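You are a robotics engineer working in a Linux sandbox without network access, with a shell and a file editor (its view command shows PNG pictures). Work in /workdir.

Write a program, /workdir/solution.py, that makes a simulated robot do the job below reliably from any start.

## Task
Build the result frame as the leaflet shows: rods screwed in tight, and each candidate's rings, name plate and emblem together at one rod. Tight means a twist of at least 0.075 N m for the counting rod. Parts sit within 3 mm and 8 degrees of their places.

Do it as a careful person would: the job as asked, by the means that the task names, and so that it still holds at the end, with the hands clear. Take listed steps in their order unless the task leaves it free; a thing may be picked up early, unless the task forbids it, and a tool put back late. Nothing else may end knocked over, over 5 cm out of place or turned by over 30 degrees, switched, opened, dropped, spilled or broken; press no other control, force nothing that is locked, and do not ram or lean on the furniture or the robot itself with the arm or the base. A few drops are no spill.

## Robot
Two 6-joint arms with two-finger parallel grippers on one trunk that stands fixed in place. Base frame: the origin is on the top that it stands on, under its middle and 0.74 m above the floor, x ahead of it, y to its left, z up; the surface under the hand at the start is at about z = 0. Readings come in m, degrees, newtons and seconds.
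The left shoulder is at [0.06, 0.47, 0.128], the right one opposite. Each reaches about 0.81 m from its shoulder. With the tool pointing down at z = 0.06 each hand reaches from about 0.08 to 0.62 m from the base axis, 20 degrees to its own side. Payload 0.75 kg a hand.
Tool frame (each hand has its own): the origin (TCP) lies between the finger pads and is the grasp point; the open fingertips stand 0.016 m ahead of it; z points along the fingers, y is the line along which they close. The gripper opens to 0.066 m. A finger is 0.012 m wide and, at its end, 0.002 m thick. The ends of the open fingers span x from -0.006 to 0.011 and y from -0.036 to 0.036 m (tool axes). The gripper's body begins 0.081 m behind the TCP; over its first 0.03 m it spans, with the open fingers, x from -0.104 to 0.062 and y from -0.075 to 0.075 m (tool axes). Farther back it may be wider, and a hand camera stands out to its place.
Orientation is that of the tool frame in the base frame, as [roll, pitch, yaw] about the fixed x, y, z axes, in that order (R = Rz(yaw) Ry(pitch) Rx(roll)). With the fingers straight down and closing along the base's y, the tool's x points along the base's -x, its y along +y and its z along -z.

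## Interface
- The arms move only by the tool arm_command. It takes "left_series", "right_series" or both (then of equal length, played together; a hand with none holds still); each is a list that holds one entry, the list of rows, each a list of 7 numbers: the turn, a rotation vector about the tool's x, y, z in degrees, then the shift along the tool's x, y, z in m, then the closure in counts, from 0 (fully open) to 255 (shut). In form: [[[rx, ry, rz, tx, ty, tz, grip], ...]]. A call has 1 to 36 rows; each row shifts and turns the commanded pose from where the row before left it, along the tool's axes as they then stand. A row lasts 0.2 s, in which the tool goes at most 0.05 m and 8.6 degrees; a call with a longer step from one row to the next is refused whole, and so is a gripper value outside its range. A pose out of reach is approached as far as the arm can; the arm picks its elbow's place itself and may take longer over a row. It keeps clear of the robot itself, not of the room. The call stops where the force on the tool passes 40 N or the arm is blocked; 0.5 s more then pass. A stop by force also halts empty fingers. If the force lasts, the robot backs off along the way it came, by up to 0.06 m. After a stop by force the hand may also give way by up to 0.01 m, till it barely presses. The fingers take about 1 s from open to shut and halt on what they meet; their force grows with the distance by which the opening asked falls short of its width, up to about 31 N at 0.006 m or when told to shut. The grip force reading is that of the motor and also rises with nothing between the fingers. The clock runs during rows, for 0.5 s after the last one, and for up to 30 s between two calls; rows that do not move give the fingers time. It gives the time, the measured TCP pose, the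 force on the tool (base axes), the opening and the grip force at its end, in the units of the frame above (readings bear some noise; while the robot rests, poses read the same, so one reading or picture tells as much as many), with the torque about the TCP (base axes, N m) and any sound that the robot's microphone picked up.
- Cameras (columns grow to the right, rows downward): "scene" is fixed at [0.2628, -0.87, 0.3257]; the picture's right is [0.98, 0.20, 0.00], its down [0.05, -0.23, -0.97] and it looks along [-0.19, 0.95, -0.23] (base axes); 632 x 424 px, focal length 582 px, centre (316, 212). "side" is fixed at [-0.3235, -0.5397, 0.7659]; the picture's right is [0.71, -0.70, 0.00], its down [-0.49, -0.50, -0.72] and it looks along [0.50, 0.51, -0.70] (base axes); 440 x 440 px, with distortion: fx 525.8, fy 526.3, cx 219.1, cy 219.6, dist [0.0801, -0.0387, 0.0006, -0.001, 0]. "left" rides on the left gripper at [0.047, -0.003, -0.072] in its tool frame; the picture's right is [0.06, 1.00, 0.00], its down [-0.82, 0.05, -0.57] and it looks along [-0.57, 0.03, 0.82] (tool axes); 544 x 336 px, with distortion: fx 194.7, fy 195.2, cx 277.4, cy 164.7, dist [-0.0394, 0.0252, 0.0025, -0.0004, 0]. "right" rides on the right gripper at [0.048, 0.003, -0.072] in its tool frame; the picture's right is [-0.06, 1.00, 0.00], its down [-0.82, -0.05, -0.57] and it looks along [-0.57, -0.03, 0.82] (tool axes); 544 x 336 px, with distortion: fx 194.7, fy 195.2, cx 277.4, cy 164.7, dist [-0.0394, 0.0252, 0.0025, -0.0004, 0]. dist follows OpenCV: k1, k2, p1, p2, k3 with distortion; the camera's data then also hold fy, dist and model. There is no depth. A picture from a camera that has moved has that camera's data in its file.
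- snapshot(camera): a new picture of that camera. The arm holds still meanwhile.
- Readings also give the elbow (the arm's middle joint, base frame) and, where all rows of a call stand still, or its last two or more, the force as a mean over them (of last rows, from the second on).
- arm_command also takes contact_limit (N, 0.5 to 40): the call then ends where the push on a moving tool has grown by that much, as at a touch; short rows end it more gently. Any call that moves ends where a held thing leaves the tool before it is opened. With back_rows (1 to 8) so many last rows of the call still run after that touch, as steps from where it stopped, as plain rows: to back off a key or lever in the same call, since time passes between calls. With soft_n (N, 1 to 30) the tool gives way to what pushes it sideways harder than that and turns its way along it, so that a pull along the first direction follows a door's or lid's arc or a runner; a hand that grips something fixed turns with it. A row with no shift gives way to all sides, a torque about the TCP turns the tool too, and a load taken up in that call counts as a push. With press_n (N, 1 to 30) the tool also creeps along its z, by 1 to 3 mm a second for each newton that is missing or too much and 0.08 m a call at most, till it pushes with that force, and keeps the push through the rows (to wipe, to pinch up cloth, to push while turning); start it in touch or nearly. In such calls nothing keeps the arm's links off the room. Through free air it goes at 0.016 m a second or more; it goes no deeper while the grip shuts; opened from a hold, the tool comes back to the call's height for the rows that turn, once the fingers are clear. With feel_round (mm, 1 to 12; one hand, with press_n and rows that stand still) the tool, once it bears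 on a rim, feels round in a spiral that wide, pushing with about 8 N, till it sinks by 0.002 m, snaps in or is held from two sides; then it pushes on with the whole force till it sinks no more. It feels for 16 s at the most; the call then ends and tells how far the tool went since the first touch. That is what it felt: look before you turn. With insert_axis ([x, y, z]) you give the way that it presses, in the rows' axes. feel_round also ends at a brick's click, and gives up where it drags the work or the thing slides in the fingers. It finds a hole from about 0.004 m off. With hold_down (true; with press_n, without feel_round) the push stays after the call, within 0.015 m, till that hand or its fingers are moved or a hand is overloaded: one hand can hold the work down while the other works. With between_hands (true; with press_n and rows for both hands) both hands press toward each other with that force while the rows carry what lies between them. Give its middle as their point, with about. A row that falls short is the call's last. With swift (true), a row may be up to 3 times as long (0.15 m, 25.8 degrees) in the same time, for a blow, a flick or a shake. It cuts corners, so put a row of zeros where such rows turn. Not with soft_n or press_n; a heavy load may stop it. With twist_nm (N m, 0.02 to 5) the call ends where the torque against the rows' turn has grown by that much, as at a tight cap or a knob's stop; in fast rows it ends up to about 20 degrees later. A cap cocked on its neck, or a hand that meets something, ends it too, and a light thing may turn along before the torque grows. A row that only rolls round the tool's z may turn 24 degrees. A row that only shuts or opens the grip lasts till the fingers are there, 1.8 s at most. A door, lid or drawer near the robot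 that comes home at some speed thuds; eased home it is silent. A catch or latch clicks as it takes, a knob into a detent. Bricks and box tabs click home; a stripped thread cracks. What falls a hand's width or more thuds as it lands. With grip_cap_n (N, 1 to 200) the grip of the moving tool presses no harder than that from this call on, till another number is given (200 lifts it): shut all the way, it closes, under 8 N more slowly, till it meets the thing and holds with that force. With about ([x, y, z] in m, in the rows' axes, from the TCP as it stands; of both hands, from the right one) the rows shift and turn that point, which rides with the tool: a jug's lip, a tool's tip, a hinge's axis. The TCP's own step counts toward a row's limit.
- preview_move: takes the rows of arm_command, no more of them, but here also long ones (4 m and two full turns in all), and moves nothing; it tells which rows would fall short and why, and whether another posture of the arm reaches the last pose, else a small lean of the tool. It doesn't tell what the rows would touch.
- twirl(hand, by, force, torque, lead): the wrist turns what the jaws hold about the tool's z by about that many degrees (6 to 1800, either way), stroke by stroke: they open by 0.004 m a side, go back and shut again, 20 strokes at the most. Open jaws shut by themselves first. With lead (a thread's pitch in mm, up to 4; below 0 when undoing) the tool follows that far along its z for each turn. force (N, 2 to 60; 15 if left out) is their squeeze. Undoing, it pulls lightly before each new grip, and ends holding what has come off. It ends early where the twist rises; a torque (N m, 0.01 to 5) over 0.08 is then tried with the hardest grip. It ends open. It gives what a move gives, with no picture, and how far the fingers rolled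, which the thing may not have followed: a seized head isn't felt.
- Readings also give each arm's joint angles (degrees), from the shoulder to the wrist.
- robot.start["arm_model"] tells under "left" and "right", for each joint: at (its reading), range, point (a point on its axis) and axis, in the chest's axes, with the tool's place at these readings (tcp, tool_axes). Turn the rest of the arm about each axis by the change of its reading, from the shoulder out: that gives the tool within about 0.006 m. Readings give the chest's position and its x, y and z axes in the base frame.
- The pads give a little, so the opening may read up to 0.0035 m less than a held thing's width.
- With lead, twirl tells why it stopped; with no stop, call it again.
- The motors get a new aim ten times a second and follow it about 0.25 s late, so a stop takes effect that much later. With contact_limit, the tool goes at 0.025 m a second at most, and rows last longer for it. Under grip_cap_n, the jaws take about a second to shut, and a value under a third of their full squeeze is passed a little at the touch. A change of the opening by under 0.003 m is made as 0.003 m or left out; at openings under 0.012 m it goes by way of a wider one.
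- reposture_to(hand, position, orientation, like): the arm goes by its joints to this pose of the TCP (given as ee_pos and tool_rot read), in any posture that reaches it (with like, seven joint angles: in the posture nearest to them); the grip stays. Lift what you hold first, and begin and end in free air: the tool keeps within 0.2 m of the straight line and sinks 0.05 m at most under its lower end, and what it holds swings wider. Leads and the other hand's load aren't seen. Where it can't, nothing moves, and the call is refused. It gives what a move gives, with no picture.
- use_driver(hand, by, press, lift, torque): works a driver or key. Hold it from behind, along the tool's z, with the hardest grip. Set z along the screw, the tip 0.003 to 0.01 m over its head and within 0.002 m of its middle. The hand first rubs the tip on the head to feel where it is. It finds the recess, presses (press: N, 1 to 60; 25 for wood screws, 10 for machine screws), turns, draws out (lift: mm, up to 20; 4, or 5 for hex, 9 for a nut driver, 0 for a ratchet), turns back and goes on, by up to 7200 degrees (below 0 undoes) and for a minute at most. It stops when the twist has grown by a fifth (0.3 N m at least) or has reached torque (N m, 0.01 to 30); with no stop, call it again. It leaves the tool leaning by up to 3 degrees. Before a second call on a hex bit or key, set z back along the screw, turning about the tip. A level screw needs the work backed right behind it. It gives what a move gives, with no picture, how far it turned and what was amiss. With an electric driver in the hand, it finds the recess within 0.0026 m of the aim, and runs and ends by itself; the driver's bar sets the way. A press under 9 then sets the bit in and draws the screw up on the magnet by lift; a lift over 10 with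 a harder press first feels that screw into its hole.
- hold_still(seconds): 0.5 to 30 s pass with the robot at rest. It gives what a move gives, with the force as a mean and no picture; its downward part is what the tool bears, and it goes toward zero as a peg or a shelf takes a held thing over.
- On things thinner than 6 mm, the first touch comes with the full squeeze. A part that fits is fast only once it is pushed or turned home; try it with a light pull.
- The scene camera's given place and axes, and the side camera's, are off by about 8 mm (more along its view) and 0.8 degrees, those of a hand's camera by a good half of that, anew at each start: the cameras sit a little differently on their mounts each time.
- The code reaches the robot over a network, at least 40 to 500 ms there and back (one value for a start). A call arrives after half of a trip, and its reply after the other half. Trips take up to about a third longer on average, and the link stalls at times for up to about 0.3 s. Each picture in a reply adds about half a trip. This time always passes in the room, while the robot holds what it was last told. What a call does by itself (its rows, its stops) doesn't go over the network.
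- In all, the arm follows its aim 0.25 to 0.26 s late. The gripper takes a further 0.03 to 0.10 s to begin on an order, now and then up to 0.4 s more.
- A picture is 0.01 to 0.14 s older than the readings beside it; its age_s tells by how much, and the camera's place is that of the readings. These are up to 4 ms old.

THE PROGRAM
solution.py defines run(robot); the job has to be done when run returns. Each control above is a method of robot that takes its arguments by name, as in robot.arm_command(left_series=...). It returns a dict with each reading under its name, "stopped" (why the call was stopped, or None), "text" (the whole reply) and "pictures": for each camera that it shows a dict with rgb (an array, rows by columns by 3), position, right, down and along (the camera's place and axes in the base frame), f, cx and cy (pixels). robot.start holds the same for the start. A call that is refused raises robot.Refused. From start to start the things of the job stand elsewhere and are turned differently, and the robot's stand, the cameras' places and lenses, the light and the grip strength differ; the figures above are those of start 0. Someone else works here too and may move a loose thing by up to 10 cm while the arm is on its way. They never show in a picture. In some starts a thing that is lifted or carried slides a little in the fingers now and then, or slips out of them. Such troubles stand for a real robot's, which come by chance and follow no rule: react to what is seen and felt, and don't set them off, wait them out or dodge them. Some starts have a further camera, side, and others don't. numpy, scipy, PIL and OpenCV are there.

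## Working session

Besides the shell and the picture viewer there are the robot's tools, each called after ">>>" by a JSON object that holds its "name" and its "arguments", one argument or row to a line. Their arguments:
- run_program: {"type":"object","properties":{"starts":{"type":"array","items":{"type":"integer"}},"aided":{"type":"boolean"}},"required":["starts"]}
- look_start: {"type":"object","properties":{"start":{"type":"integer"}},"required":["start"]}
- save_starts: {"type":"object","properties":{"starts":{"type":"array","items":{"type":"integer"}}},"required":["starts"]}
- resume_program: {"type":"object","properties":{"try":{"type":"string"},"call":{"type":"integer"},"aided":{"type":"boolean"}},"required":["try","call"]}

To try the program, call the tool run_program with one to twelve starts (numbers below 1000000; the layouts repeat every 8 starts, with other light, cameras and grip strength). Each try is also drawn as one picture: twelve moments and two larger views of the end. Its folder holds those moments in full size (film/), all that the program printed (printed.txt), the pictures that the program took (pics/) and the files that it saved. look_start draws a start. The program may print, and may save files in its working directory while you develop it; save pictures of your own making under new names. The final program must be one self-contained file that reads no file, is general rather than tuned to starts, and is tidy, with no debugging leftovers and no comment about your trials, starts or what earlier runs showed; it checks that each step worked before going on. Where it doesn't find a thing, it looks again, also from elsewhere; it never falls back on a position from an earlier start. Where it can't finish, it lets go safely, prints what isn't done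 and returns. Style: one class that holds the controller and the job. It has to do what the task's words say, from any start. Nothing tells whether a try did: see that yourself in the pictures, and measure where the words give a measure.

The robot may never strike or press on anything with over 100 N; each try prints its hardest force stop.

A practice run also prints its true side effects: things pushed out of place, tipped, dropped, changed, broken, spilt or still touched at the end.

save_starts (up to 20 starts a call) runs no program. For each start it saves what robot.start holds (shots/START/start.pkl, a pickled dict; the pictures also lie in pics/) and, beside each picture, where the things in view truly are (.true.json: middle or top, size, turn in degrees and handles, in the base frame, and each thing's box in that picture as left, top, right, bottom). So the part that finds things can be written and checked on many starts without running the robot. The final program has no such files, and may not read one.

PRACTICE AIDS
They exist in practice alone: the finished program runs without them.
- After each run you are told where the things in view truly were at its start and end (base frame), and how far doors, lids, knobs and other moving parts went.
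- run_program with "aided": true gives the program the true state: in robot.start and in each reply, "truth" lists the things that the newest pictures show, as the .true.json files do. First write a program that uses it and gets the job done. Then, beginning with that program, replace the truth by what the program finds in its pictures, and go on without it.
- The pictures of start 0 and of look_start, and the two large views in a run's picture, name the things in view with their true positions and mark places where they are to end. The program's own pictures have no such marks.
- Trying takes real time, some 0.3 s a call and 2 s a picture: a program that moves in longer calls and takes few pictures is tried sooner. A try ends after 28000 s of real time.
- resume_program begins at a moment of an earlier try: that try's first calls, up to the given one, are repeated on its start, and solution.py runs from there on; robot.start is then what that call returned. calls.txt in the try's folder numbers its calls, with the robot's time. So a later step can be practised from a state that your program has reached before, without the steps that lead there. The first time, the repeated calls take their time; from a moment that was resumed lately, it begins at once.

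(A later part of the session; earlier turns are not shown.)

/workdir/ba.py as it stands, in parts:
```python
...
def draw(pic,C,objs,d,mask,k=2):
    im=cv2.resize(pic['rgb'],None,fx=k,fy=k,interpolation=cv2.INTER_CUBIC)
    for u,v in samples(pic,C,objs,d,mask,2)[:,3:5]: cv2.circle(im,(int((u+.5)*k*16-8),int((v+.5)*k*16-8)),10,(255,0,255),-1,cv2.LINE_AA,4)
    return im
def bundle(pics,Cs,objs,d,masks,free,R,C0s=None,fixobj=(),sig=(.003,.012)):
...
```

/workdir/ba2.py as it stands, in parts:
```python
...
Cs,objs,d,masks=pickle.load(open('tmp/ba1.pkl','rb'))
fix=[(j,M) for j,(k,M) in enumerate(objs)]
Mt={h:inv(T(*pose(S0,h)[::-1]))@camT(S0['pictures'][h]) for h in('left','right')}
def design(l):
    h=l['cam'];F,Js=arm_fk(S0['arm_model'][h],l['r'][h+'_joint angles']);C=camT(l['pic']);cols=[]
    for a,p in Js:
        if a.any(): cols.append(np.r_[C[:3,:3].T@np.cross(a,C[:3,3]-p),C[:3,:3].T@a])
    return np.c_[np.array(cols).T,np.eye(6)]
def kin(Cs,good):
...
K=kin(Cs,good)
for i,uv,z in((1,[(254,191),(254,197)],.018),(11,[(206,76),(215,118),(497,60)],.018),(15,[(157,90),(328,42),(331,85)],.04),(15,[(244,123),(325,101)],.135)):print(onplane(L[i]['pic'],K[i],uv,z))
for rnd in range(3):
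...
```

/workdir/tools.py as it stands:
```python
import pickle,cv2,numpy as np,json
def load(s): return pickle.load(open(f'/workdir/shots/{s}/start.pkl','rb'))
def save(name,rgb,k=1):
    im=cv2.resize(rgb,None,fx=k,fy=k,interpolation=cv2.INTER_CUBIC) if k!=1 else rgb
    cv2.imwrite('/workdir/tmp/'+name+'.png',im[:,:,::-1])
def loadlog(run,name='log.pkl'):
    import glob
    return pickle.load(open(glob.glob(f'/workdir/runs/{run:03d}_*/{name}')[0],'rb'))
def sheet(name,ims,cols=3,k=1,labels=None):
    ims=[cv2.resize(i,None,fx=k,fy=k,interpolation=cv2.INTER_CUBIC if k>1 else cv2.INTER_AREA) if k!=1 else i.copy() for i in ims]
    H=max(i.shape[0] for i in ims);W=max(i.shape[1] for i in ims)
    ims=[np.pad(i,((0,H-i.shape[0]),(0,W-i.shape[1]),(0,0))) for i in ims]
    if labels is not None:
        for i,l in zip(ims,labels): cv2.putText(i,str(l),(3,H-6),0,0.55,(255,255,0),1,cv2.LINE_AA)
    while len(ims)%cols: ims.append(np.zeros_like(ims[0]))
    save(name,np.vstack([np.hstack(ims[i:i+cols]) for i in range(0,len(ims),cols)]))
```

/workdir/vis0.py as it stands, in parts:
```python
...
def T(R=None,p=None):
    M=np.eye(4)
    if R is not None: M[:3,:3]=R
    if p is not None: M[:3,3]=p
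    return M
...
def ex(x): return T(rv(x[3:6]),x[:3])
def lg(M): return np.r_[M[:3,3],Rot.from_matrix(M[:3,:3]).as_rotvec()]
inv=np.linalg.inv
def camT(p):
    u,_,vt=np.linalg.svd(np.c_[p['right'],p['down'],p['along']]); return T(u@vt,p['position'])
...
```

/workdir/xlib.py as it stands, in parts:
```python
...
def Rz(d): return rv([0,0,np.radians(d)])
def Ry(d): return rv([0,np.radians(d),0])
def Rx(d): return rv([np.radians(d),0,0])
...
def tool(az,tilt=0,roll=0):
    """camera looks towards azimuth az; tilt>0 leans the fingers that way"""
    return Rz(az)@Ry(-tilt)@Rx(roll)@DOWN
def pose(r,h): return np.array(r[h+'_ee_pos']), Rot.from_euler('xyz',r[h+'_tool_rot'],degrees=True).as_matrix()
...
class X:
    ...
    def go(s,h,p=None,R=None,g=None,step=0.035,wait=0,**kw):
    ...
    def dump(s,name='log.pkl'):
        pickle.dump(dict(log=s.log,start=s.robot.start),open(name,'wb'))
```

```bash
cd /workdir; python3 - <<'E'
s=open('ba2.py').read()
s=s[:s.index("for i,uv,z in")]
s+='''
d.update(aw=.016,al=.11,kl=.088,kw=.027,top=.135)
objs+=[('bar',T(Rz(-.5),[.284,.078,0])),('rack',T(Rz(10.5),[.309,-.203,0]))]
pics=[l['pic'] for l in L];ms=[masks[l['cam']] for l in L]
allf='bw bt bz sp px ox oy ix iy pz hx hsp hr rr rh aw al ah gw gl gsp gh kw kl kh ksp top tr'.split()
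for rnd in range(3):
    Cs=list(K)
    for R in (5,4,3,3,2,1.5):
        Cs,objs,d,Q=bundle(pics,Cs,objs,d,ms,allf if R<4 else 'aw al ah kw kl kh top ksp px hx'.split(),R,K,fix)
    K=kin(Cs,Q>.5);print(Q.round(2));print({k:round(float(v)*1e3,2) for k,v in d.items()})
for i,l in enumerate(L):
    e=lg(inv(K[i])@Cs[i]);print(i,(e[:3]*1e3).round(1),np.degrees(e[3:]).round(2),end=' | ' if i%2==0 else '\\n')
pickle.dump((Cs,K,objs,d,masks),open('tmp/ba2.pkl','wb'))
sheet('a',[draw(pics[i],Cs[i],objs,d,ms[i],2)[:420] for i in(4,11,15,17,5,9)],2)
'''
open('ba2.py','w').write(s)
E
time python3 ba2.py
```

```text
left [-0.25 -0.36  0.52  1.88 -1.09 -0.29] [-5.5  0.3 -2.5] [-0.08  0.02  0.05]
right [-1.3  -0.74  0.53  4.88 -1.59 -2.68] [-6.4  5.1 -0.7] [-0.01  0.19  0.1 ]
left [-0.09 -0.29  0.4   1.71 -1.04 -0.14] [-5.6 -0.7 -2.7] [-0.18  0.01  0.04]
right [-1.32 -0.93  0.89  4.94 -1.88 -2.82] [-6.3  4.7 -0.8] [0.03 0.11 0.06]
[0.78 0.8  0.83 0.85 0.8  0.89 0.82 0.89 0.89 0.88 0.91 0.9  0.85 0.94 0.88 0.69 0.67 0.88 0.9  0.93 0.86 0.85 0.86 0.89 0.76 0.79 0.91 0.84 0.88 0.83 0.81 0.83 0.86
 0.83 0.83 0.83 0.81 0.74 0.72 0.87 0.88]
{'bw': 54.91, 'bt': 29.99, 'bz': 16.05, 'sp': 85.02, 'px': -33.98, 'ox': 10.45, 'oy': 31.45, 'ix': 8.19, 'iy': 29.06, 'pz': 38.24, 'hx': 19.94, 'hsp': 85.0, 'hr': 3.42, 'rr': 20.72, 'rh': 6.59, 'aw': 15.78, 'al': 109.77, 'ah': 17.51, 'gw': 3.78, 'gl': 3.79, 'gsp': 84.93, 'gh': 29.43, 'kw': 29.9, 'kl': 88.93, 'kh': 39.43, 'ksp': 56.88, 'top': 131.3, 'tr': 5.06}
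left [-0.04 -0.3   0.37  1.67 -1.   -0.09] [-5.5 -0.9 -2.6] [-0.19  0.01  0.03]
right [-1.3  -0.95  0.97  4.96 -1.94 -2.8 ] [-6.5  4.9 -1.1] [0.02 0.1  0.05]
[0.78 0.78 0.83 0.87 0.89 0.89 0.83 0.89 0.88 0.87 0.89 0.9  0.85 0.93 0.88 0.7  0.78 0.91 0.89 0.94 0.91 0.84 0.87 0.89 0.82 0.77 0.91 0.86 0.88 0.84 0.82 0.81 0.87
 0.84 0.84 0.84 0.83 0.75 0.72 0.86 0.88]
{'bw': 54.9, 'bt': 30.02, 'bz': 16.03, 'sp': 85.03, 'px': -33.96, 'ox': 10.45, 'oy': 31.46, 'ix': 8.26, 'iy': 29.11, 'pz': 38.26, 'hx': 19.94, 'hsp': 85.01, 'hr': 3.42, 'rr': 20.77, 'rh': 6.6, 'aw': 15.79, 'al': 109.78, 'ah': 17.54, 'gw': 3.78, 'gl': 3.79, 'gsp': 84.95, 'gh': 29.47, 'kw': 29.86, 'kl': 90.0, 'kh': 39.5, 'ksp': 57.05, 'top': 131.02, 'tr': 4.69}
left [-0.03 -0.32  0.37  1.67 -0.99 -0.08] [-5.5 -0.9 -2.6] [-0.18  0.01  0.04]
right [-1.3  -0.96  0.98  4.96 -1.95 -2.8 ] [-6.4  5.  -1.1] [0.02 0.1  0.05]
[0.78 0.78 0.83 0.87 0.89 0.89 0.82 0.89 0.88 0.87 0.89 0.88 0.85 0.94 0.87 0.71 0.79 0.9  0.89 0.93 0.9  0.84 0.86 0.88 0.81 0.77 0.91 0.86 0.87 0.85 0.82 0.82 0.86
 0.84 0.84 0.87 0.85 0.75 0.75 0.87 0.88]
{'bw': 54.9, 'bt': 30.05, 'bz': 16.06, 'sp': 85.04, 'px': -33.96, 'ox': 10.45, 'oy': 31.46, 'ix': 8.26, 'iy': 29.11, 'pz': 38.29, 'hx': 19.94, 'hsp': 85.01, 'hr': 3.42, 'rr': 20.83, 'rh': 6.61, 'aw': 15.78, 'al': 109.78, 'ah': 17.56, 'gw': 3.79, 'gl': 3.79, 'gsp': 84.96, 'gh': 29.5, 'kw': 29.87, 'kl': 89.99, 'kh': 39.51, 'ksp': 57.1, 'top': 130.95, 'tr': 4.65}
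0 [-1.2  0.5  0.7] [0.13 0.05 0.13] | 1 [-1.2  0.6  0.9] [0.24 0.07 0.1 ]
2 [-0.8 -0.6  0.6] [0.13 0.05 0.07] | 3 [-0.4 -0.6  0.3] [0.09 0.1  0.05]
4 [-0.8 -1.   0.9] [0.12 0.06 0.02] | 5 [ 0.8 -1.   0.9] [-0.09 -0.08 -0.07]
6 [ 1.3 -0.1  1. ] [-0.06 -0.03 -0.09] | 7 [ 0.7 -1.2  0.4] [-0.14 -0.08  0.07]
8 [ 0.5 -0.1 -0. ] [-0.06 -0.06 -0.03] | 9 [0.7 0.5 0.2] [ 0.01 -0.01 -0.1 ]
10 [-0.8 -1.4  0.7] [-0.05 -0.04  0.02] | 11 [-2.2 -1.3  1.5] [-0.06 -0.05  0.08]
12 [ 0.3 -2.  -0.2] [ 0.02 -0.08 -0.1 ] | 13 [ 0.4 -1.8 -0.1] [-0.02 -0.1   0.01]
14 [-1.4 -0.2  1. ] [-0.11 -0.05 -0.07] | 15 [-1.2  5.1  2.2] [ 1.27 -0.49 -0.01]
16 [-0.8 -2.8 -1.3] [-0.1  -0.06  0.  ] | 17 [ 0.2  1.2 -1. ] [ 0.03 -0.11  0.05]
18 [ 0.3  2.2 -1.3] [ 0.05 -0.03  0.07] | 19 [ 0.9  1.9 -1.9] [ 0.02  0.04 -0.  ]
20 [ 0.6 -0.3 -1.4] [ 0.08 -0.02 -0.02] | 21 [ 0.7  1.1 -0.8] [-0.1   0.26 -0.02]
22 [ 0.1  2.2 -0.6] [ 0.06  0.12 -0.06] | 23 [-1.   0.9 -0.8] [ 0.07 -0.02 -0.1 ]
24 [-0.9  0.2 -1.9] [0.04 0.28 0.04] | 25 [ 0.5  1.3 -0.9] [-0.13  0.2   0.01]
26 [ 2.9  1.9 -0. ] [-0.12  0.11 -0.05] | 27 [ 0.6 -0.1 -0.2] [-0.12 -0.01  0.09]
28 [ 0.9  0.2 -1. ] [ 0.04 -0.23 -0.05] | 29 [-1.6  0.4 -0.5] [-0.11 -0.06  0.02]
30 [-0.1  0.7 -0.4] [ 0.02 -0.05  0.01] | 31 [-0.2 -0.4  0.4] [-0.02  0.04  0.03]
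32 [ 0.7 -1.   0.5] [-0.05  0.07  0.06] | 33 [ 0.4 -0.3  1.1] [ 0.01  0.04 -0.01]
34 [ 0.1 -0.6  0.8] [ 0.12 -0.07 -0.02] | 35 [-0.6  0.5 -0.9] [ 0.04  0.1  -0.03]
36 [-0.  -0.1 -0.3] [-0.09  0.04 -0.02] | 37 [-1.2  1.5  0.3] [ 0.15 -0.02  0.01]
38 [ 0.7 -0.5 -2. ] [-0.25  0.14 -0.01] | 39 [-0.4  0.6  0.1] [ 0.   -0.04  0.01]
40 [ 0.3 -1.   0.5] [-0.04 -0.    0.03] | 
real	0m41.705s
user	1m14.065s
sys	0m0.219s
```

View /workdir/tmp/a.png

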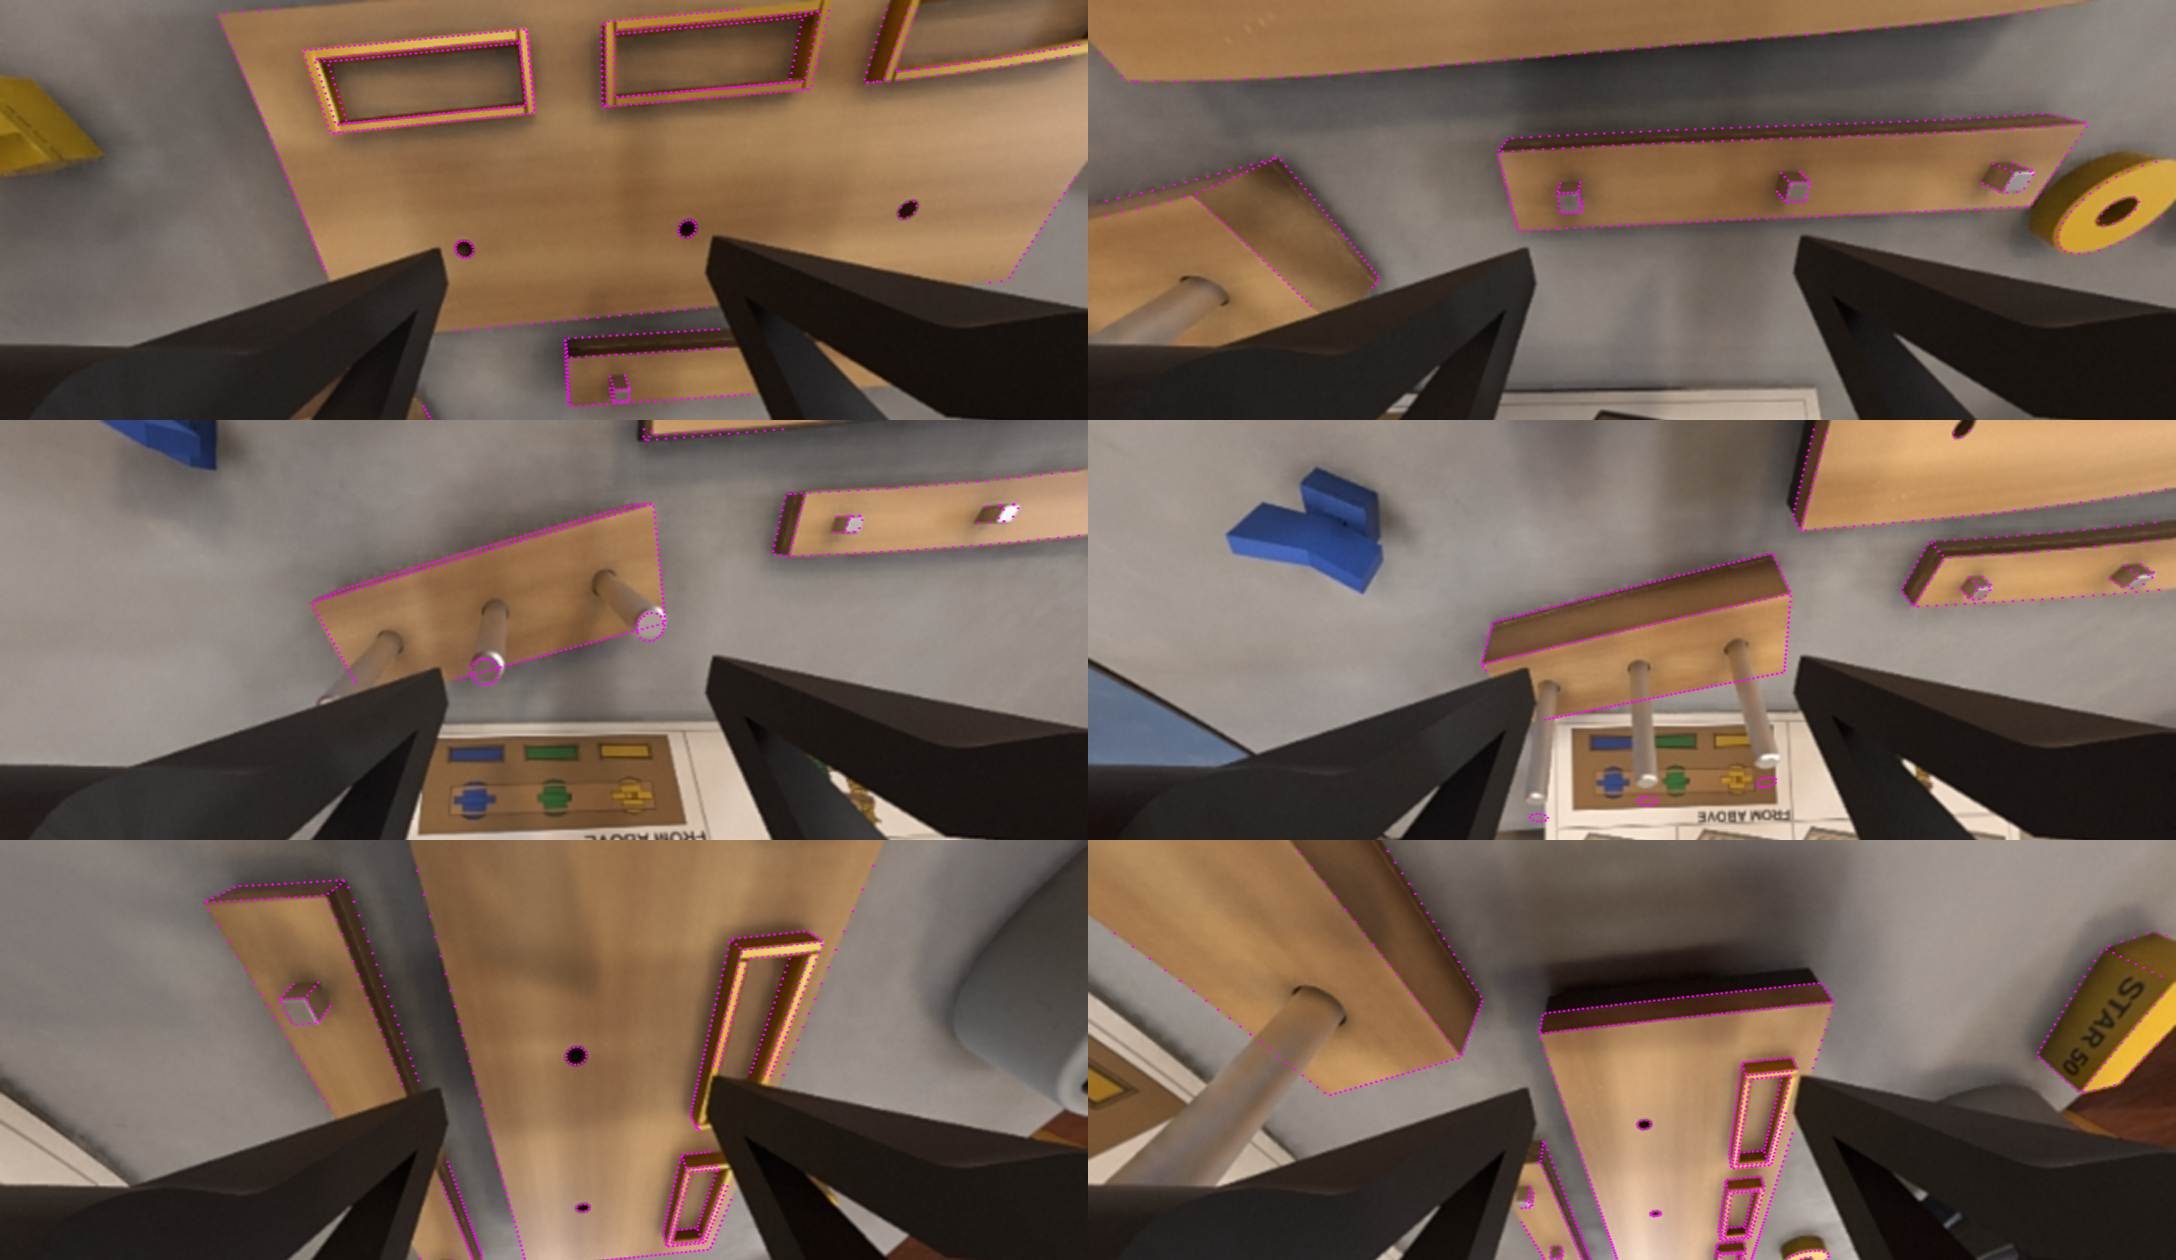

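```bash
cd /workdir
cat > kin1.py <<'E'
from ba import *
D=loadlog(4);L=D['log'][:41];S0=D['start']
Cs,K,objs,d,masks=pickle.load(open('tmp/ba2.pkl','rb'))
Mt={h:inv(T(*pose(S0,h)[::-1]))@camT(S0['pictures'][h]) for h in('left','right')}
def fk(h,q,dl=np.zeros(4)):
    s=1 if h=='right' else -1
    M=T(Rz(s*q[0]),[.06,-s*.47,.128])@T(Ry(q[1]))@T(Ry(q[2]-90),[.06+dl[3],0,.3+dl[0]])@T(Rx(s*q[3]),[.3+dl[1],0,0])@T(Ry(q[4]))@T(Rx(s*q[5]),[.1997+dl[2],0,0])
    return M@T(np.array([[0,0,1],[0,1,0],[-1,0,0.]]))
Q=lambda l:np.array(l['r'][l['cam']+'_joint angles'])[[0,1,3,4,5,6]]
for h in('left','right'):
    e=np.array([lg(inv(fk(h,Q(l)))@T(*pose(l['r'],h)[::-1])) for l in L if l['cam']==h]);print(h,e.mean(0)*1e3,e.std(0)*1e3)
def ikq(h,M,q): return least_squares(lambda q:lg(inv(fk(h,q))@M)*[1,1,1,.2,.2,.2],q,xtol=1e-12).x
for h in('left','right'):
    I=[i for i,l in enumerate(L) if l['cam']==h and i not in(15,16,17,23,26,11,14,38)]
    qs=[ikq(h,camT(L[i]['pic'])@inv(Mt[h]),Q(L[i])) for i in I]
    def grav(q):
        a,b,c=np.radians([q[1]+11.3,q[1]+q[2],q[1]+q[2]+q[4]]);s=1
        t3=.1*np.sin(c);t2=t3+.35*np.sin(b);t1=t2+.55*np.sin(a);return np.array([0,t1,t2,0,t3,0])
    for name,on in(('offs',[]),('+sag',['g']),('+xyz',['b']),('+sag+xyz',['g','b']),('+all',['g','b','l','t']),('+sag+xyz+hyst',['g','b','h'])):
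        def f(x):
            r=[]
            for i,q in zip(I,qs):
                qc=ikq(h,T(*L[i]['cmd'][h][::-1]),q) if 'h' in on and i not in cache else None
                if qc is not None: cache[i]=qc-q
                qq=q+x[:6]+('g' in on)*grav(q)*np.r_[0,x[12:14],0,x[14],0]+(('h' in on) and cache[i]*x[24:30])
                M=ex(np.r_[x[15:18]*('b' in on),x[18:20]*('t' in on),0])@fk(h,qq,x[20:24]*('l' in on))@Mt[h]@ex(x[6:12])
                e=lg(inv(M)@Cs[i]);r.append(e/np.repeat([.0005,.0015],3))
            return np.r_[np.ravel(r),x/np.array([3]*6+[.004]*3+[.008]*3+[2]*3+[.005]*3+[.01]*2+[.002]*4+[1]*6)]
        cache={};o=least_squares(f,np.zeros(30),x_scale='jac');r=o.fun[:-30].reshape(-1,6)*np.repeat([.5,.0015*57.3],3);x=o.x
        print(h,name,'rms',r.std(0).round(2),'q',x[:6].round(2),'mount',(x[6:9]*1e3).round(1),np.degrees(x[9:12]).round(2),'g',x[12:15].round(2),'b',(x[15:24]*1e3).round(1),x[24:].round(2))
E
python3 kin1.py
```

```text
left [ 0.2898 -0.1349  0.0306  0.0477 -0.5198 -0.7573] [0.2047 0.2678 0.3573 0.7756 1.0885 0.716 ]
right [ 0.1335  0.0084 -0.1219 -0.2271 -0.8801  0.7841] [0.2503 0.3704 0.2857 0.8808 0.8682 0.9166]
left offs rms [0.71 0.69 0.58 0.07 0.08 0.03] q [-0.04 -0.28  0.39  1.68 -1.05 -0.09] mount [-5.8 -0.8 -2.7] [-0.17 -0.02  0.06] g [0. 0. 0.] b [0. 0. 0. 0. 0. 0. 0. 0. 0.] [0. 0. 0. 0. 0. 0.]
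left +sag rms [0.63 0.62 0.35 0.1  0.07 0.03] q [-0.05 -0.55  0.49  1.7  -1.07 -0.1 ] mount [-5.8 -0.7 -2.7] [-0.14 -0.01  0.07] g [ 0.52 -0.19 -0.01] b [0. 0. 0. 0. 0. 0. 0. 0. 0.] [0. 0. 0. 0. 0. 0.]
left +xyz rms [0.36 0.3  0.18 0.07 0.06 0.03] q [-0.46  0.19 -0.07  1.68 -1.07 -0.5 ] mount [-5.2 -1.  -1.9] [-0.15 -0.02  0.07] g [ 0.  0. -0.] b [-3.9  1.6  1.2  0.   0.   0.   0.   0.   0. ] [0. 0. 0. 0. 0. 0.]
left +sag+xyz rms [0.35 0.3  0.17 0.07 0.06 0.03] q [-0.45  0.09 -0.13  1.69 -1.08 -0.5 ] mount [-5.2 -0.9 -2.1] [-0.14 -0.01  0.08] g [0.12 0.32 0.75] b [-3.7  1.4  0.9  0.   0.   0.   0.   0.   0. ] [0. 0. 0. 0. 0. 0.]
left +all rms [0.29 0.28 0.17 0.06 0.04 0.02] q [-0.43  0.3  -0.03  1.83 -1.03 -0.5 ] mount [-5.3 -1.  -2.1] [-0.15 -0.03  0.06] g [ 0.06 -0.27  0.58] b [-2.4  1.2  0.9 -1.1 -3.6 -0.2 -0.6 -0.3 -0. ] [0. 0. 0. 0. 0. 0.]
left +sag+xyz+hyst rms [0.33 0.32 0.22 0.05 0.05 0.03] q [-0.46  0.2  -0.05  1.7  -1.11 -0.49] mount [-5.2 -0.8 -2.2] [-0.14 -0.02  0.07] g [ 0.06 -0.    0.49] b [-3.8  1.5  1.  -0.   0.   0.  -0.   0.  -0. ] [ 0.02 -0.08 -0.05 -0.08 -0.05  0.02]
right offs rms [0.7  0.98 0.77 0.08 0.11 0.07] q [-1.25 -0.92  0.98  5.07 -1.86 -2.88] mount [-6.4  4.9 -1.3] [0.04 0.11 0.08] g [0. 0. 0.] b [0. 0. 0. 0. 0. 0. 0. 0. 0.] [0. 0. 0. 0. 0. 0.]
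right +sag rms [0.66 0.85 0.58 0.09 0.13 0.07] q [-1.24 -1.14  0.83  5.05 -1.8  -2.87] mount [-6.4  4.9 -1.2] [0.05 0.15 0.11] g [ 0.37  0.42 -3.92] b [0. 0. 0. 0. 0. 0. 0. 0. 0.] [0. 0. 0. 0. 0. 0.]
right +xyz rms [0.49 0.52 0.37 0.07 0.12 0.06] q [-1.47 -0.39  0.14  5.09 -1.55 -3.06] mount [-6.4  4.8 -0.5] [0.05 0.11 0.08] g [-0. -0.  0.] b [-2.7 -2.8 -0.2  0.   0.   0.   0.   0.   0. ] [0. 0. 0. 0. 0. 0.]
right +sag+xyz rms [0.49 0.53 0.39 0.07 0.11 0.06] q [-1.46 -0.28  0.08  5.09 -1.56 -3.06] mount [-6.4  4.9 -0.6] [0.06 0.11 0.08] g [-0.12  0.06 -1.52] b [-2.7 -3.  -0.2  0.   0.   0.   0.   0.   0. ] [0. 0. 0. 0. 0. 0.]
right +all rms [0.35 0.33 0.17 0.05 0.09 0.03] q [-1.49 -0.38  0.06  4.7  -1.61 -3.03] mount [-6.5  4.5  0.2] [0.04 0.06 0.04] g [-0.11 -0.05 -1.76] b [-5.6 -2.9  0.9 -0.7  8.4 -0.2 -0.1 -0.6 -0.1] [0. 0. 0. 0. 0. 0.]
right +sag+xyz+hyst rms [0.5  0.51 0.36 0.07 0.11 0.06] q [-1.46 -0.31  0.09  5.08 -1.57 -3.06] mount [-6.4  5.  -0.7] [0.06 0.1  0.07] g [-0.11  0.11 -1.55] b [-2.7 -2.9 -0.3 -0.   0.   0.   0.  -0.   0. ] [-0.03 -0.03  0.    0.02  0.1  -0.04]
```

```bash
cd /workdir
cat >> xlib.py <<'E'
def T(R=None,p=None):
    M=np.eye(4)
    if R is not None: M[:3,:3]=R
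    if p is not None: M[:3,3]=p
    return M
inv=np.linalg.inv
def lg(M): return np.r_[M[:3,3],Rot.from_matrix(M[:3,:3]).as_rotvec()]
def fk(h,q):
    s=1 if h=='right' else -1
    M=T(Rz(s*q[0]),[.06,-s*.47,.128])@T(Ry(q[1]))@T(Ry(q[2]-90),[.06,0,.3])@T(Rx(s*q[3]),[.3,0,0])@T(Ry(q[4]))@T(Rx(s*q[5]),[.1997,0,0])
    return M@T(np.array([[0,0,1],[0,1,0],[-1,0,0.]]))
def ik(h,M,q):
    q=np.array(q,float)
    for _ in range(8):
        F=fk(h,q);J=np.array([lg(inv(F)@fk(h,q+1e-3*e))/1e-3 for e in np.eye(6)]).T
        q+=np.clip(np.linalg.solve(J,lg(inv(F)@M)),-20,20)
    return q
def qread(r,h): return ik(h,T(*pose(r,h)[::-1]),np.array(r[h+'_joint angles'])[[0,1,3,4,5,6]])
def qrows(h,qs,g):
    out=[]
    for a,b in zip(qs[:-1],qs[1:]):
        e=lg(inv(fk(h,a))@fk(h,b)); out.append([float(v) for v in (*np.degrees(e[3:]),*e[:3],g)])
    return out
E
cat > e2.py <<'E'
def run(robot):
    x=X(robot); rng=np.random.default_rng(0); rec=[]
    x.go('left',[.25,.33,.27],tool(0))
    for h,p,R in (('right',[.2,0,.16],tool(75)),('right',[.12,-.2,.12],tool(90,25)),('left',[.2,.12,.16],tool(-70))):
        if h=='left': x.go('right',[.25,-.3,.25],tool(45))
        x.go(h,p,R); qm=qread(x.r,h); q0=ik(h,T(R,p),qm); qc=q0.copy()
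        def do(tag,qs):
            nonlocal qc
            x.r=robot.arm_command(**{h+'_series':[qrows(h,[qc]+list(qs),0)]}); qc=qs[-1]
            rec.append((h,tag,qc.copy(),qread(x.r,h),x.r[h+'_wrist_force'],x.r[h+'_moment'],x.r['time']))
        for k in range(8):
            s=rng.choice([-1,1],6); do('big',[qc+s*1.0,qc+s*2.0]) if k%2==0 else do('big',[(qc+q0)/2,q0])
            if k<2:
                for w in (1,1,10): do('wait',[qc]*w)
        for s in (1,-1):
            for k in range(12): do('ramp',[qc+s*.12])
        for k in range(4):
            do('big',[q0+rng.choice([-1,1],6)*1.5]*2)
            n=(8,16,8,16)[k]; rep=(1,1,2,2)[k]
            do('dith',[q0+(-1)**i*.9*(1-i/n) for i in range(n) for _ in range(rep)]+[q0]*2)
        x.cmd[h]=(p,R)
    pickle.dump(rec,open('fr.pkl','wb'))
E
cat xlib.py e2.py > solution.py
```

```text
(no output)
```

>>> {"name": "run_program", "arguments": {
  "starts": [0,1]
}}

```text
start 0: the program ran to its end; ended at 196 s after 143 calls; force stops 0; side effects: none; picture: runs/005_start0/film.png
truly, at the start (base frame, m): frame base middle [0.18, 0.013, 0.019], turned -89.0 degrees; vote ring middle [0.306, 0.227, 0.008], turned -76.0 degrees; vote ring middle [0.306, 0.299, 0.008], turned -100.0 degrees; vote ring middle [0.26, 0.369, 0.008], turned -105.0 degrees; vote ring middle [0.313, 0.455, 0.008], turned -73.0 degrees; vote ring middle [0.061, 0.147, 0.008], turned -91.0 degrees; name plate middle [-0.007, -0.097, 0.015], turned -74.0 degrees; star emblem middle [0.154, -0.224, 0.032], turned -78.0 degrees; vote ring middle [0.187, 0.228, 0.008], turned -57.0 degrees; vote ring middle [0.173, 0.385, 0.008], turned -88.0 degrees; vote ring middle [0.019, 0.228, 0.008], turned -87.0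 degrees; name plate middle [0.025, -0.231, 0.015], turned -56.0 degrees; tree emblem middle [0.087, -0.261, 0.031], turned -91.0 degrees; vote ring middle [0.026, 0.294, 0.008], turned -114.0 degrees; vote ring middle [0.108, 0.31, 0.008], turned -80.0 degrees; name plate middle [0.094, -0.331, 0.015], turned -73.0 degrees
truly, at the end (base frame, m): frame base middle [0.18, 0.013, 0.019], turned -89.0 degrees; vote ring middle [0.306, 0.227, 0.008], turned -76.0 degrees; vote ring middle [0.306, 0.299, 0.008], turned -100.0 degrees; vote ring middle [0.26, 0.369, 0.008], turned -105.0 degrees; vote ring middle [0.313, 0.455, 0.008], turned -73.0 degrees; vote ring middle [0.061, 0.147, 0.008], turned -91.0 degrees; name plate middle [-0.007, -0.097, 0.015], turned -74.0 degrees; star emblem middle [0.154, -0.224, 0.032], turned -78.0 degrees; vote ring middle [0.187, 0.228, 0.008], turned -57.0 degrees; vote ring middle [0.173, 0.385, 0.008], turned -88.0 degrees; vote ring middle [0.019, 0.228, 0.008], turned -87.0 degrees; name plate middle [0.025, -0.231, 0.015], turned -56.0 degrees; tree emblem middle [0.087, -0.261, 0.031], turned -91.0 degrees; vote ring middle [0.026, 0.294, 0.008], turned -114.0 degrees; vote ring middle [0.108, 0.31, 0.008], turned -80.0 degrees; name plate middle [0.094, -0.331, 0.015], turned -73.0 degrees

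start 1: the program ran to its end; ended at 190 s after 143 calls; force stops 0; side effects: none; picture: runs/005_start1/film.png
truly, at the start (base frame, m): frame base middle [0.188, 0.006, 0.019], turned -92.0 degrees; vote ring middle [0.296, 0.204, 0.008], turned -92.0 degrees; vote ring middle [0.284, 0.27, 0.008], turned -74.0 degrees; vote ring middle [0.284, 0.378, 0.008], turned -72.0 degrees; vote ring middle [0.361, 0.425, 0.008], turned -123.0 degrees; vote ring middle [0.213, 0.198, 0.008], turned -102.0 degrees; name plate middle [0.086, -0.166, 0.015], turned -86.0 degrees; star emblem middle [0.182, -0.208, 0.032], turned -78.0 degrees; vote ring middle [0.173, 0.293, 0.008], turned -83.0 degrees; vote ring middle [0.211, 0.386, 0.008], turned -104.0 degrees; vote ring middle [0.077, 0.155, 0.008], turned -89.0 degrees; name plate middle [-0.018, -0.236, 0.015], turned -66.0 degrees; tree emblem middle [0.059, -0.264, 0.031], turned -77.0 degrees; vote ring middle [0.097, 0.231, 0.008], turned -71.0 degrees; vote ring middle [0.01, 0.3, 0.008], turned -123.0 degrees; name plate middle [-0.035, -0.312, 0.015], turned -89.0 degrees
truly, at the end (base frame, m): frame base middle [0.188, 0.006, 0.019], turned -92.0 degrees; vote ring middle [0.296, 0.204, 0.008], turned -92.0 degrees; vote ring middle [0.284, 0.27, 0.008], turned -74.0 degrees; vote ring middle [0.284, 0.378, 0.008], turned -72.0 degrees; vote ring middle [0.361, 0.425, 0.008], turned -123.0 degrees; vote ring middle [0.213, 0.198, 0.008], turned -102.0 degrees; name plate middle [0.086, -0.166, 0.015], turned -86.0 degrees; star emblem middle [0.182, -0.208, 0.032], turned -78.0 degrees; vote ring middle [0.173, 0.293, 0.008], turned -83.0 degrees; vote ring middle [0.211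, 0.386, 0.008], turned -104.0 degrees; vote ring middle [0.077, 0.155, 0.008], turned -89.0 degrees; name plate middle [-0.018, -0.236, 0.015], turned -66.0 degrees; tree emblem middle [0.059, -0.264, 0.031], turned -77.0 degrees; vote ring middle [0.097, 0.231, 0.008], turned -71.0 degrees; vote ring middle [0.01, 0.3, 0.008], turned -123.0 degrees; name plate middle [-0.035, -0.312, 0.015], turned -89.0 degrees
```

```bash
cd /workdir; ls -l --time-style=full-iso solution.py runs/005*/{solution.py,fr.pkl} | cut -c30-; python3 -c "
import pickle,numpy as np,cv2
np.set_printoptions(precision=2,suppress=True,linewidth=170,sign=' ',floatmode='fixed')
rec=pickle.load(open('runs/005_start0/fr.pkl','rb'))
for i,(h,tag,qc,qm,F,M,t) in enumerate(rec[:46]): print(tag[:4],qc-rec[0][2],'lag',qc-qm)
for s in (0,1):
  rec=pickle.load(open(f'runs/005_start{s}/fr.pkl','rb'))
  for b in range(3):
    r=rec[46*b:46*b+46]
    lag=np.array([x[2]-x[3] for x in r]); print(s,b,'up',lag[22:26].mean(0),'dn',lag[35:38].mean(0),'dith',lag[39::2].mean(0),lag[39::2].std(0))
"
```

```text
2 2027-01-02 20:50:31.752164182 +0000 runs/005_start0/fr.pkl
4 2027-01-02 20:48:28.743119894 +0000 runs/005_start0/solution.py
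2 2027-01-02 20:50:26.202583673 +0000 runs/005_start1/fr.pkl
4 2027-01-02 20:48:28.743182424 +0000 runs/005_start1/solution.py
4 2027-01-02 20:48:06.532912650 +0000 solution.py
big [ 0.00  0.00  0.00  0.00  0.00  0.00] lag [ 0.09  0.28  0.58  0.29 -0.24 -0.44]
wait [ 0.00  0.00  0.00  0.00  0.00  0.00] lag [ 0.11  0.26  0.57  0.29 -0.21 -0.42]
wait [ 0.00  0.00  0.00  0.00  0.00  0.00] lag [ 0.11  0.26  0.57  0.29 -0.21 -0.42]
wait [ 0.00  0.00  0.00  0.00  0.00  0.00] lag [ 0.10  0.27  0.56  0.29 -0.21 -0.43]
big [-2.00 -2.00 -2.00  2.00  2.00  2.00] lag [-0.45 -1.26 -0.51  0.85  0.09  0.03]
wait [-2.00 -2.00 -2.00  2.00  2.00  2.00] lag [-0.43 -1.27 -0.49  0.75  0.08  0.05]
wait [-2.00 -2.00 -2.00  2.00  2.00  2.00] lag [-0.43 -1.27 -0.47  0.75  0.06  0.05]
wait [-2.00 -2.00 -2.00  2.00  2.00  2.00] lag [-0.43 -1.27 -0.47  0.75  0.06  0.05]
big [ 0.00  0.00  0.00  4.00  4.00  4.00] lag [-0.16  0.14  0.57  0.86 -0.10 -0.07]
big [-2.00 -2.00 -2.00  2.00  2.00  2.00] lag [-0.38 -1.44 -0.07  0.45 -0.58 -0.29]
big [-4.00  0.00  0.00  0.00  4.00  4.00] lag [-0.23  0.14  0.79  0.11 -0.02  0.49]
big [-2.00 -2.00 -2.00  2.00  2.00  2.00] lag [ 0.22 -1.39 -0.27  0.44 -0.44 -0.39]
big [-4.00 -4.00 -4.00  0.00  0.00  0.00] lag [-0.34 -1.46  0.12  0.37 -0.62 -0.36]
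big [-2.00 -2.00 -2.00  2.00  2.00  2.00] lag [ 0.13  0.16  0.66  0.58 -0.20  0.12]
ramp [-1.88 -1.88 -1.88  2.12  2.12  2.12] lag [ 0.21  0.21  0.28  0.52 -0.12  0.10]
ramp [-1.76 -1.76 -1.76  2.24  2.24  2.24] lag [ 0.15  0.09  0.44  0.55 -0.21  0.05]
ramp [-1.64 -1.64 -1.64  2.36  2.36  2.36] lag [ 0.18  0.22  0.44  0.57 -0.17  0.07]
ramp [-1.52 -1.52 -1.52  2.48  2.48  2.48] lag [ 0.18  0.29  0.31  0.60 -0.06  0.08]
ramp [-1.40 -1.40 -1.40  2.60  2.60  2.60] lag [ 0.20  0.24  0.26  0.63 -0.10  0.10]
ramp [-1.28 -1.28 -1.28  2.72  2.72  2.72] lag [ 0.08  0.05  0.04  0.65 -0.24 -0.02]
ramp [-1.16 -1.16 -1.16  2.84  2.84  2.84] lag [ 0.20  0.14  0.03  0.77  0.05 -0.00]
ramp [-1.04 -1.04 -1.04  2.96  2.96  2.96] lag [ 0.17  0.12  0.12  0.69 -0.06 -0.03]
ramp [-0.92 -0.92 -0.92  3.08  3.08  3.08] lag [ 0.18  0.12  0.21  0.80  0.21 -0.02]
ramp [-0.80 -0.80 -0.80  3.20  3.20  3.20] lag [ 0.13  0.25  0.10  0.82  0.15  0.04]
ramp [-0.68 -0.68 -0.68  3.32  3.32  3.32] lag [ 0.11  0.10  0.30  0.94  0.05  0.01]
ramp [-0.56 -0.56 -0.56  3.44  3.44  3.44] lag [ 0.11 -0.01  0.44  0.55 -0.11  0.01]
ramp [-0.68 -0.68 -0.68  3.32  3.32  3.32] lag [ 0.02 -0.14  0.29  0.33 -0.09 -0.08]
ramp [-0.80 -0.80 -0.80  3.20  3.20  3.20] lag [-0.11 -0.24  0.14  0.41 -0.00 -0.20]
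ramp [-0.92 -0.92 -0.92  3.08  3.08  3.08] lag [-0.19 -0.36  0.02  0.29 -0.22 -0.29]
ramp [-1.04 -1.04 -1.04  2.96  2.96  2.96] lag [-0.37 -0.60  0.11  0.47 -0.53 -0.47]
ramp [-1.16 -1.16 -1.16  2.84  2.84  2.84] lag [-0.42 -0.68  0.03  0.26 -0.44 -0.42]
ramp [-1.28 -1.28 -1.28  2.72  2.72  2.72] lag [-0.49 -0.75 -0.17  0.64 -0.33 -0.49]
ramp [-1.40 -1.40 -1.40  2.60  2.60  2.60] lag [-0.33 -0.90 -0.23  0.43 -0.17 -0.43]
ramp [-1.52 -1.52 -1.52  2.48  2.48  2.48] lag [-0.44 -1.09 -0.07  0.51 -0.31 -0.45]
ramp [-1.64 -1.64 -1.64  2.36  2.36  2.36] lag [-0.38 -1.17  0.16  0.40 -0.61 -0.48]
ramp [-1.76 -1.76 -1.76  2.24  2.24  2.24] lag [-0.46 -1.28  0.24  0.37 -0.54 -0.57]
ramp [-1.88 -1.88 -1.88  2.12  2.12  2.12] lag [-0.46 -1.38  0.09  0.45 -0.45 -0.56]
ramp [-2.00 -2.00 -2.00  2.00  2.00  2.00] lag [-0.52 -1.52  0.31  0.43 -0.77 -0.63]
big [-3.50 -0.50 -0.50  0.50  0.50  3.50] lag [-0.33 -0.00  0.82  0.41 -0.51  0.29]
dith [-2.00 -2.00 -2.00  2.00  2.00  2.00] lag [-0.12 -1.00 -0.08  0.44 -0.32 -0.13]
big [-0.50 -0.50 -3.50  3.50  3.50  3.50] lag [-0.04  0.13 -0.29  0.71 -0.05  0.26]
dith [-2.00 -2.00 -2.00  2.00  2.00  2.00] lag [-0.14 -0.92  0.27  0.42 -0.03 -0.05]
big [-0.50 -0.50 -0.50  0.50  3.50  0.50] lag [ 0.10  0.08  0.54  0.29 -0.03 -0.31]
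dith [-2.00 -2.00 -2.00  2.00  2.00  2.00] lag [-0.23 -0.66  0.33  0.51 -0.16 -0.14]
big [-0.50 -0.50 -0.50  3.50  0.50  0.50] lag [ 0.06 -0.02  0.81  0.65 -0.34 -0.21]
dith [-2.00 -2.00 -2.00  2.00  2.00  2.00] lag [-0.09 -0.81  0.30  0.53 -0.58  0.10]
0 0 up [ 0.13  0.12  0.26  0.78  0.07  0.01] dn [-0.48 -1.39  0.21  0.42 -0.59 -0.59] dith [-0.15 -0.85  0.21  0.47 -0.27 -0.06] [ 0.05  0.13  0.16  0.05  0.20  0.10]
0 1 up [ 0.35  0.38  0.11  0.66  0.26  0.14] dn [-0.26 -0.29 -0.74  0.68  0.22 -0.36] dith [ 0.07  0.09 -0.34  0.39  0.33  0.33] [ 0.09  0.08  0.14  0.13  0.25  0.09]
0 2 up [ 0.06  0.68  0.07  0.46  0.25  0.04] dn [-0.37 -0.55 -0.59  0.22  0.00 -0.46] dith [-0.19  0.09 -0.38  0.28  0.25 -0.30] [ 0.02  0.16  0.06  0.09  0.06  0.10]
1 0 up [ 0.13  0.29  0.14  0.60  0.07  0.36] dn [-0.32 -1.21  0.07  0.26 -0.49 -0.32] dith [-0.17 -0.82  0.09  0.50 -0.36 -0.03] [ 0.11  0.08  0.18  0.04  0.13  0.15]
1 1 up [ 0.23  0.56  0.08  0.72  0.24 -0.14] dn [-0.14 -0.23 -0.79  0.20  0.10  0.02] dith [ 0.14  0.03 -0.31  0.36  0.25  0.33] [ 0.16  0.09  0.06  0.23  0.11  0.39]
1 2 up [ 0.03  0.57  0.24  0.53  0.14 -0.21] dn [-0.44 -0.67 -0.42  0.29 -0.09 -0.31] dith [-0.15  0.00 -0.16  0.49  0.14 -0.38] [ 0.12  0.25  0.11  0.08  0.13  0.05]
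```

```bash
cd /workdir; cat > fr1.py <<'E'
from xlib import *
np.set_printoptions(precision=2,suppress=True,linewidth=170,sign=' ',floatmode='fixed')
def jac(h,q):
    F=fk(h,q);J=np.array([lg(inv(F)@fk(h,q+1e-3*e))/np.radians(1e-3) for e in np.eye(6)]).T
    return np.r_[F[:3,:3]@J[:3],F[:3,:3]@J[3:]]
W,H=1500,150;im=np.full((H*6,W,3),255,np.uint8)
rec=pickle.load(open('runs/005_start0/fr.pkl','rb'))
lag=np.array([r[2]-r[3] for r in rec]);tau=np.array([jac(r[0],r[3]).T@np.r_[r[4],r[5]] for r in rec]);qm=np.array([r[3] for r in rec])
for j in range(6):
    A=np.c_[tau[:,j],np.kron(np.eye(3),np.ones((46,1)))];c=np.linalg.lstsq(A,lag[:,j],rcond=None)[0];print(j,c,(A@c-lag[:,j]).std(),tau[:,j].std())
    sc=(60,45,60,80,80,80)[j];cv2.line(im,(0,H*j+H//2),(W,H*j+H//2),(200,200,200))
    for y,col in((lag[:,j],(0,0,255)),(A@c,(255,0,0))):
        P=np.c_[np.arange(len(y))*W/138+5,H*j+H//2-y*sc].astype(np.int32);cv2.polylines(im,[P],False,col,1,cv2.LINE_AA)
        for p in P:cv2.circle(im,tuple(map(int,p)),2,col,-1)
for b in range(3):
    for k in(14,26,38,46): cv2.line(im,(int((46*b+k)*W/138),0),(int((46*b+k)*W/138),H*6),(0,150,0))
cv2.imwrite('tmp/a.png',im)
E
python3 fr1.py
```

```text
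0 [-0.45 -0.14  0.03 -0.16] 0.2388210973318004 0.2675813473185569
1 [-0.43 -0.39  0.18  0.22] 0.31393105912627567 0.921041399286693
2 [-0.24  0.23 -0.23 -0.31] 0.22038770554830162 1.2609708185486248
3 [-0.49  0.50  0.51  0.33] 0.18805497843736682 0.1512546179543118
4 [-0.02 -0.21  0.24  0.20] 0.19285388978910767 0.60088749144594
5 [-2.61 -0.17 -0.01 -0.18] 0.2446173719394277 0.08278567004825384
```

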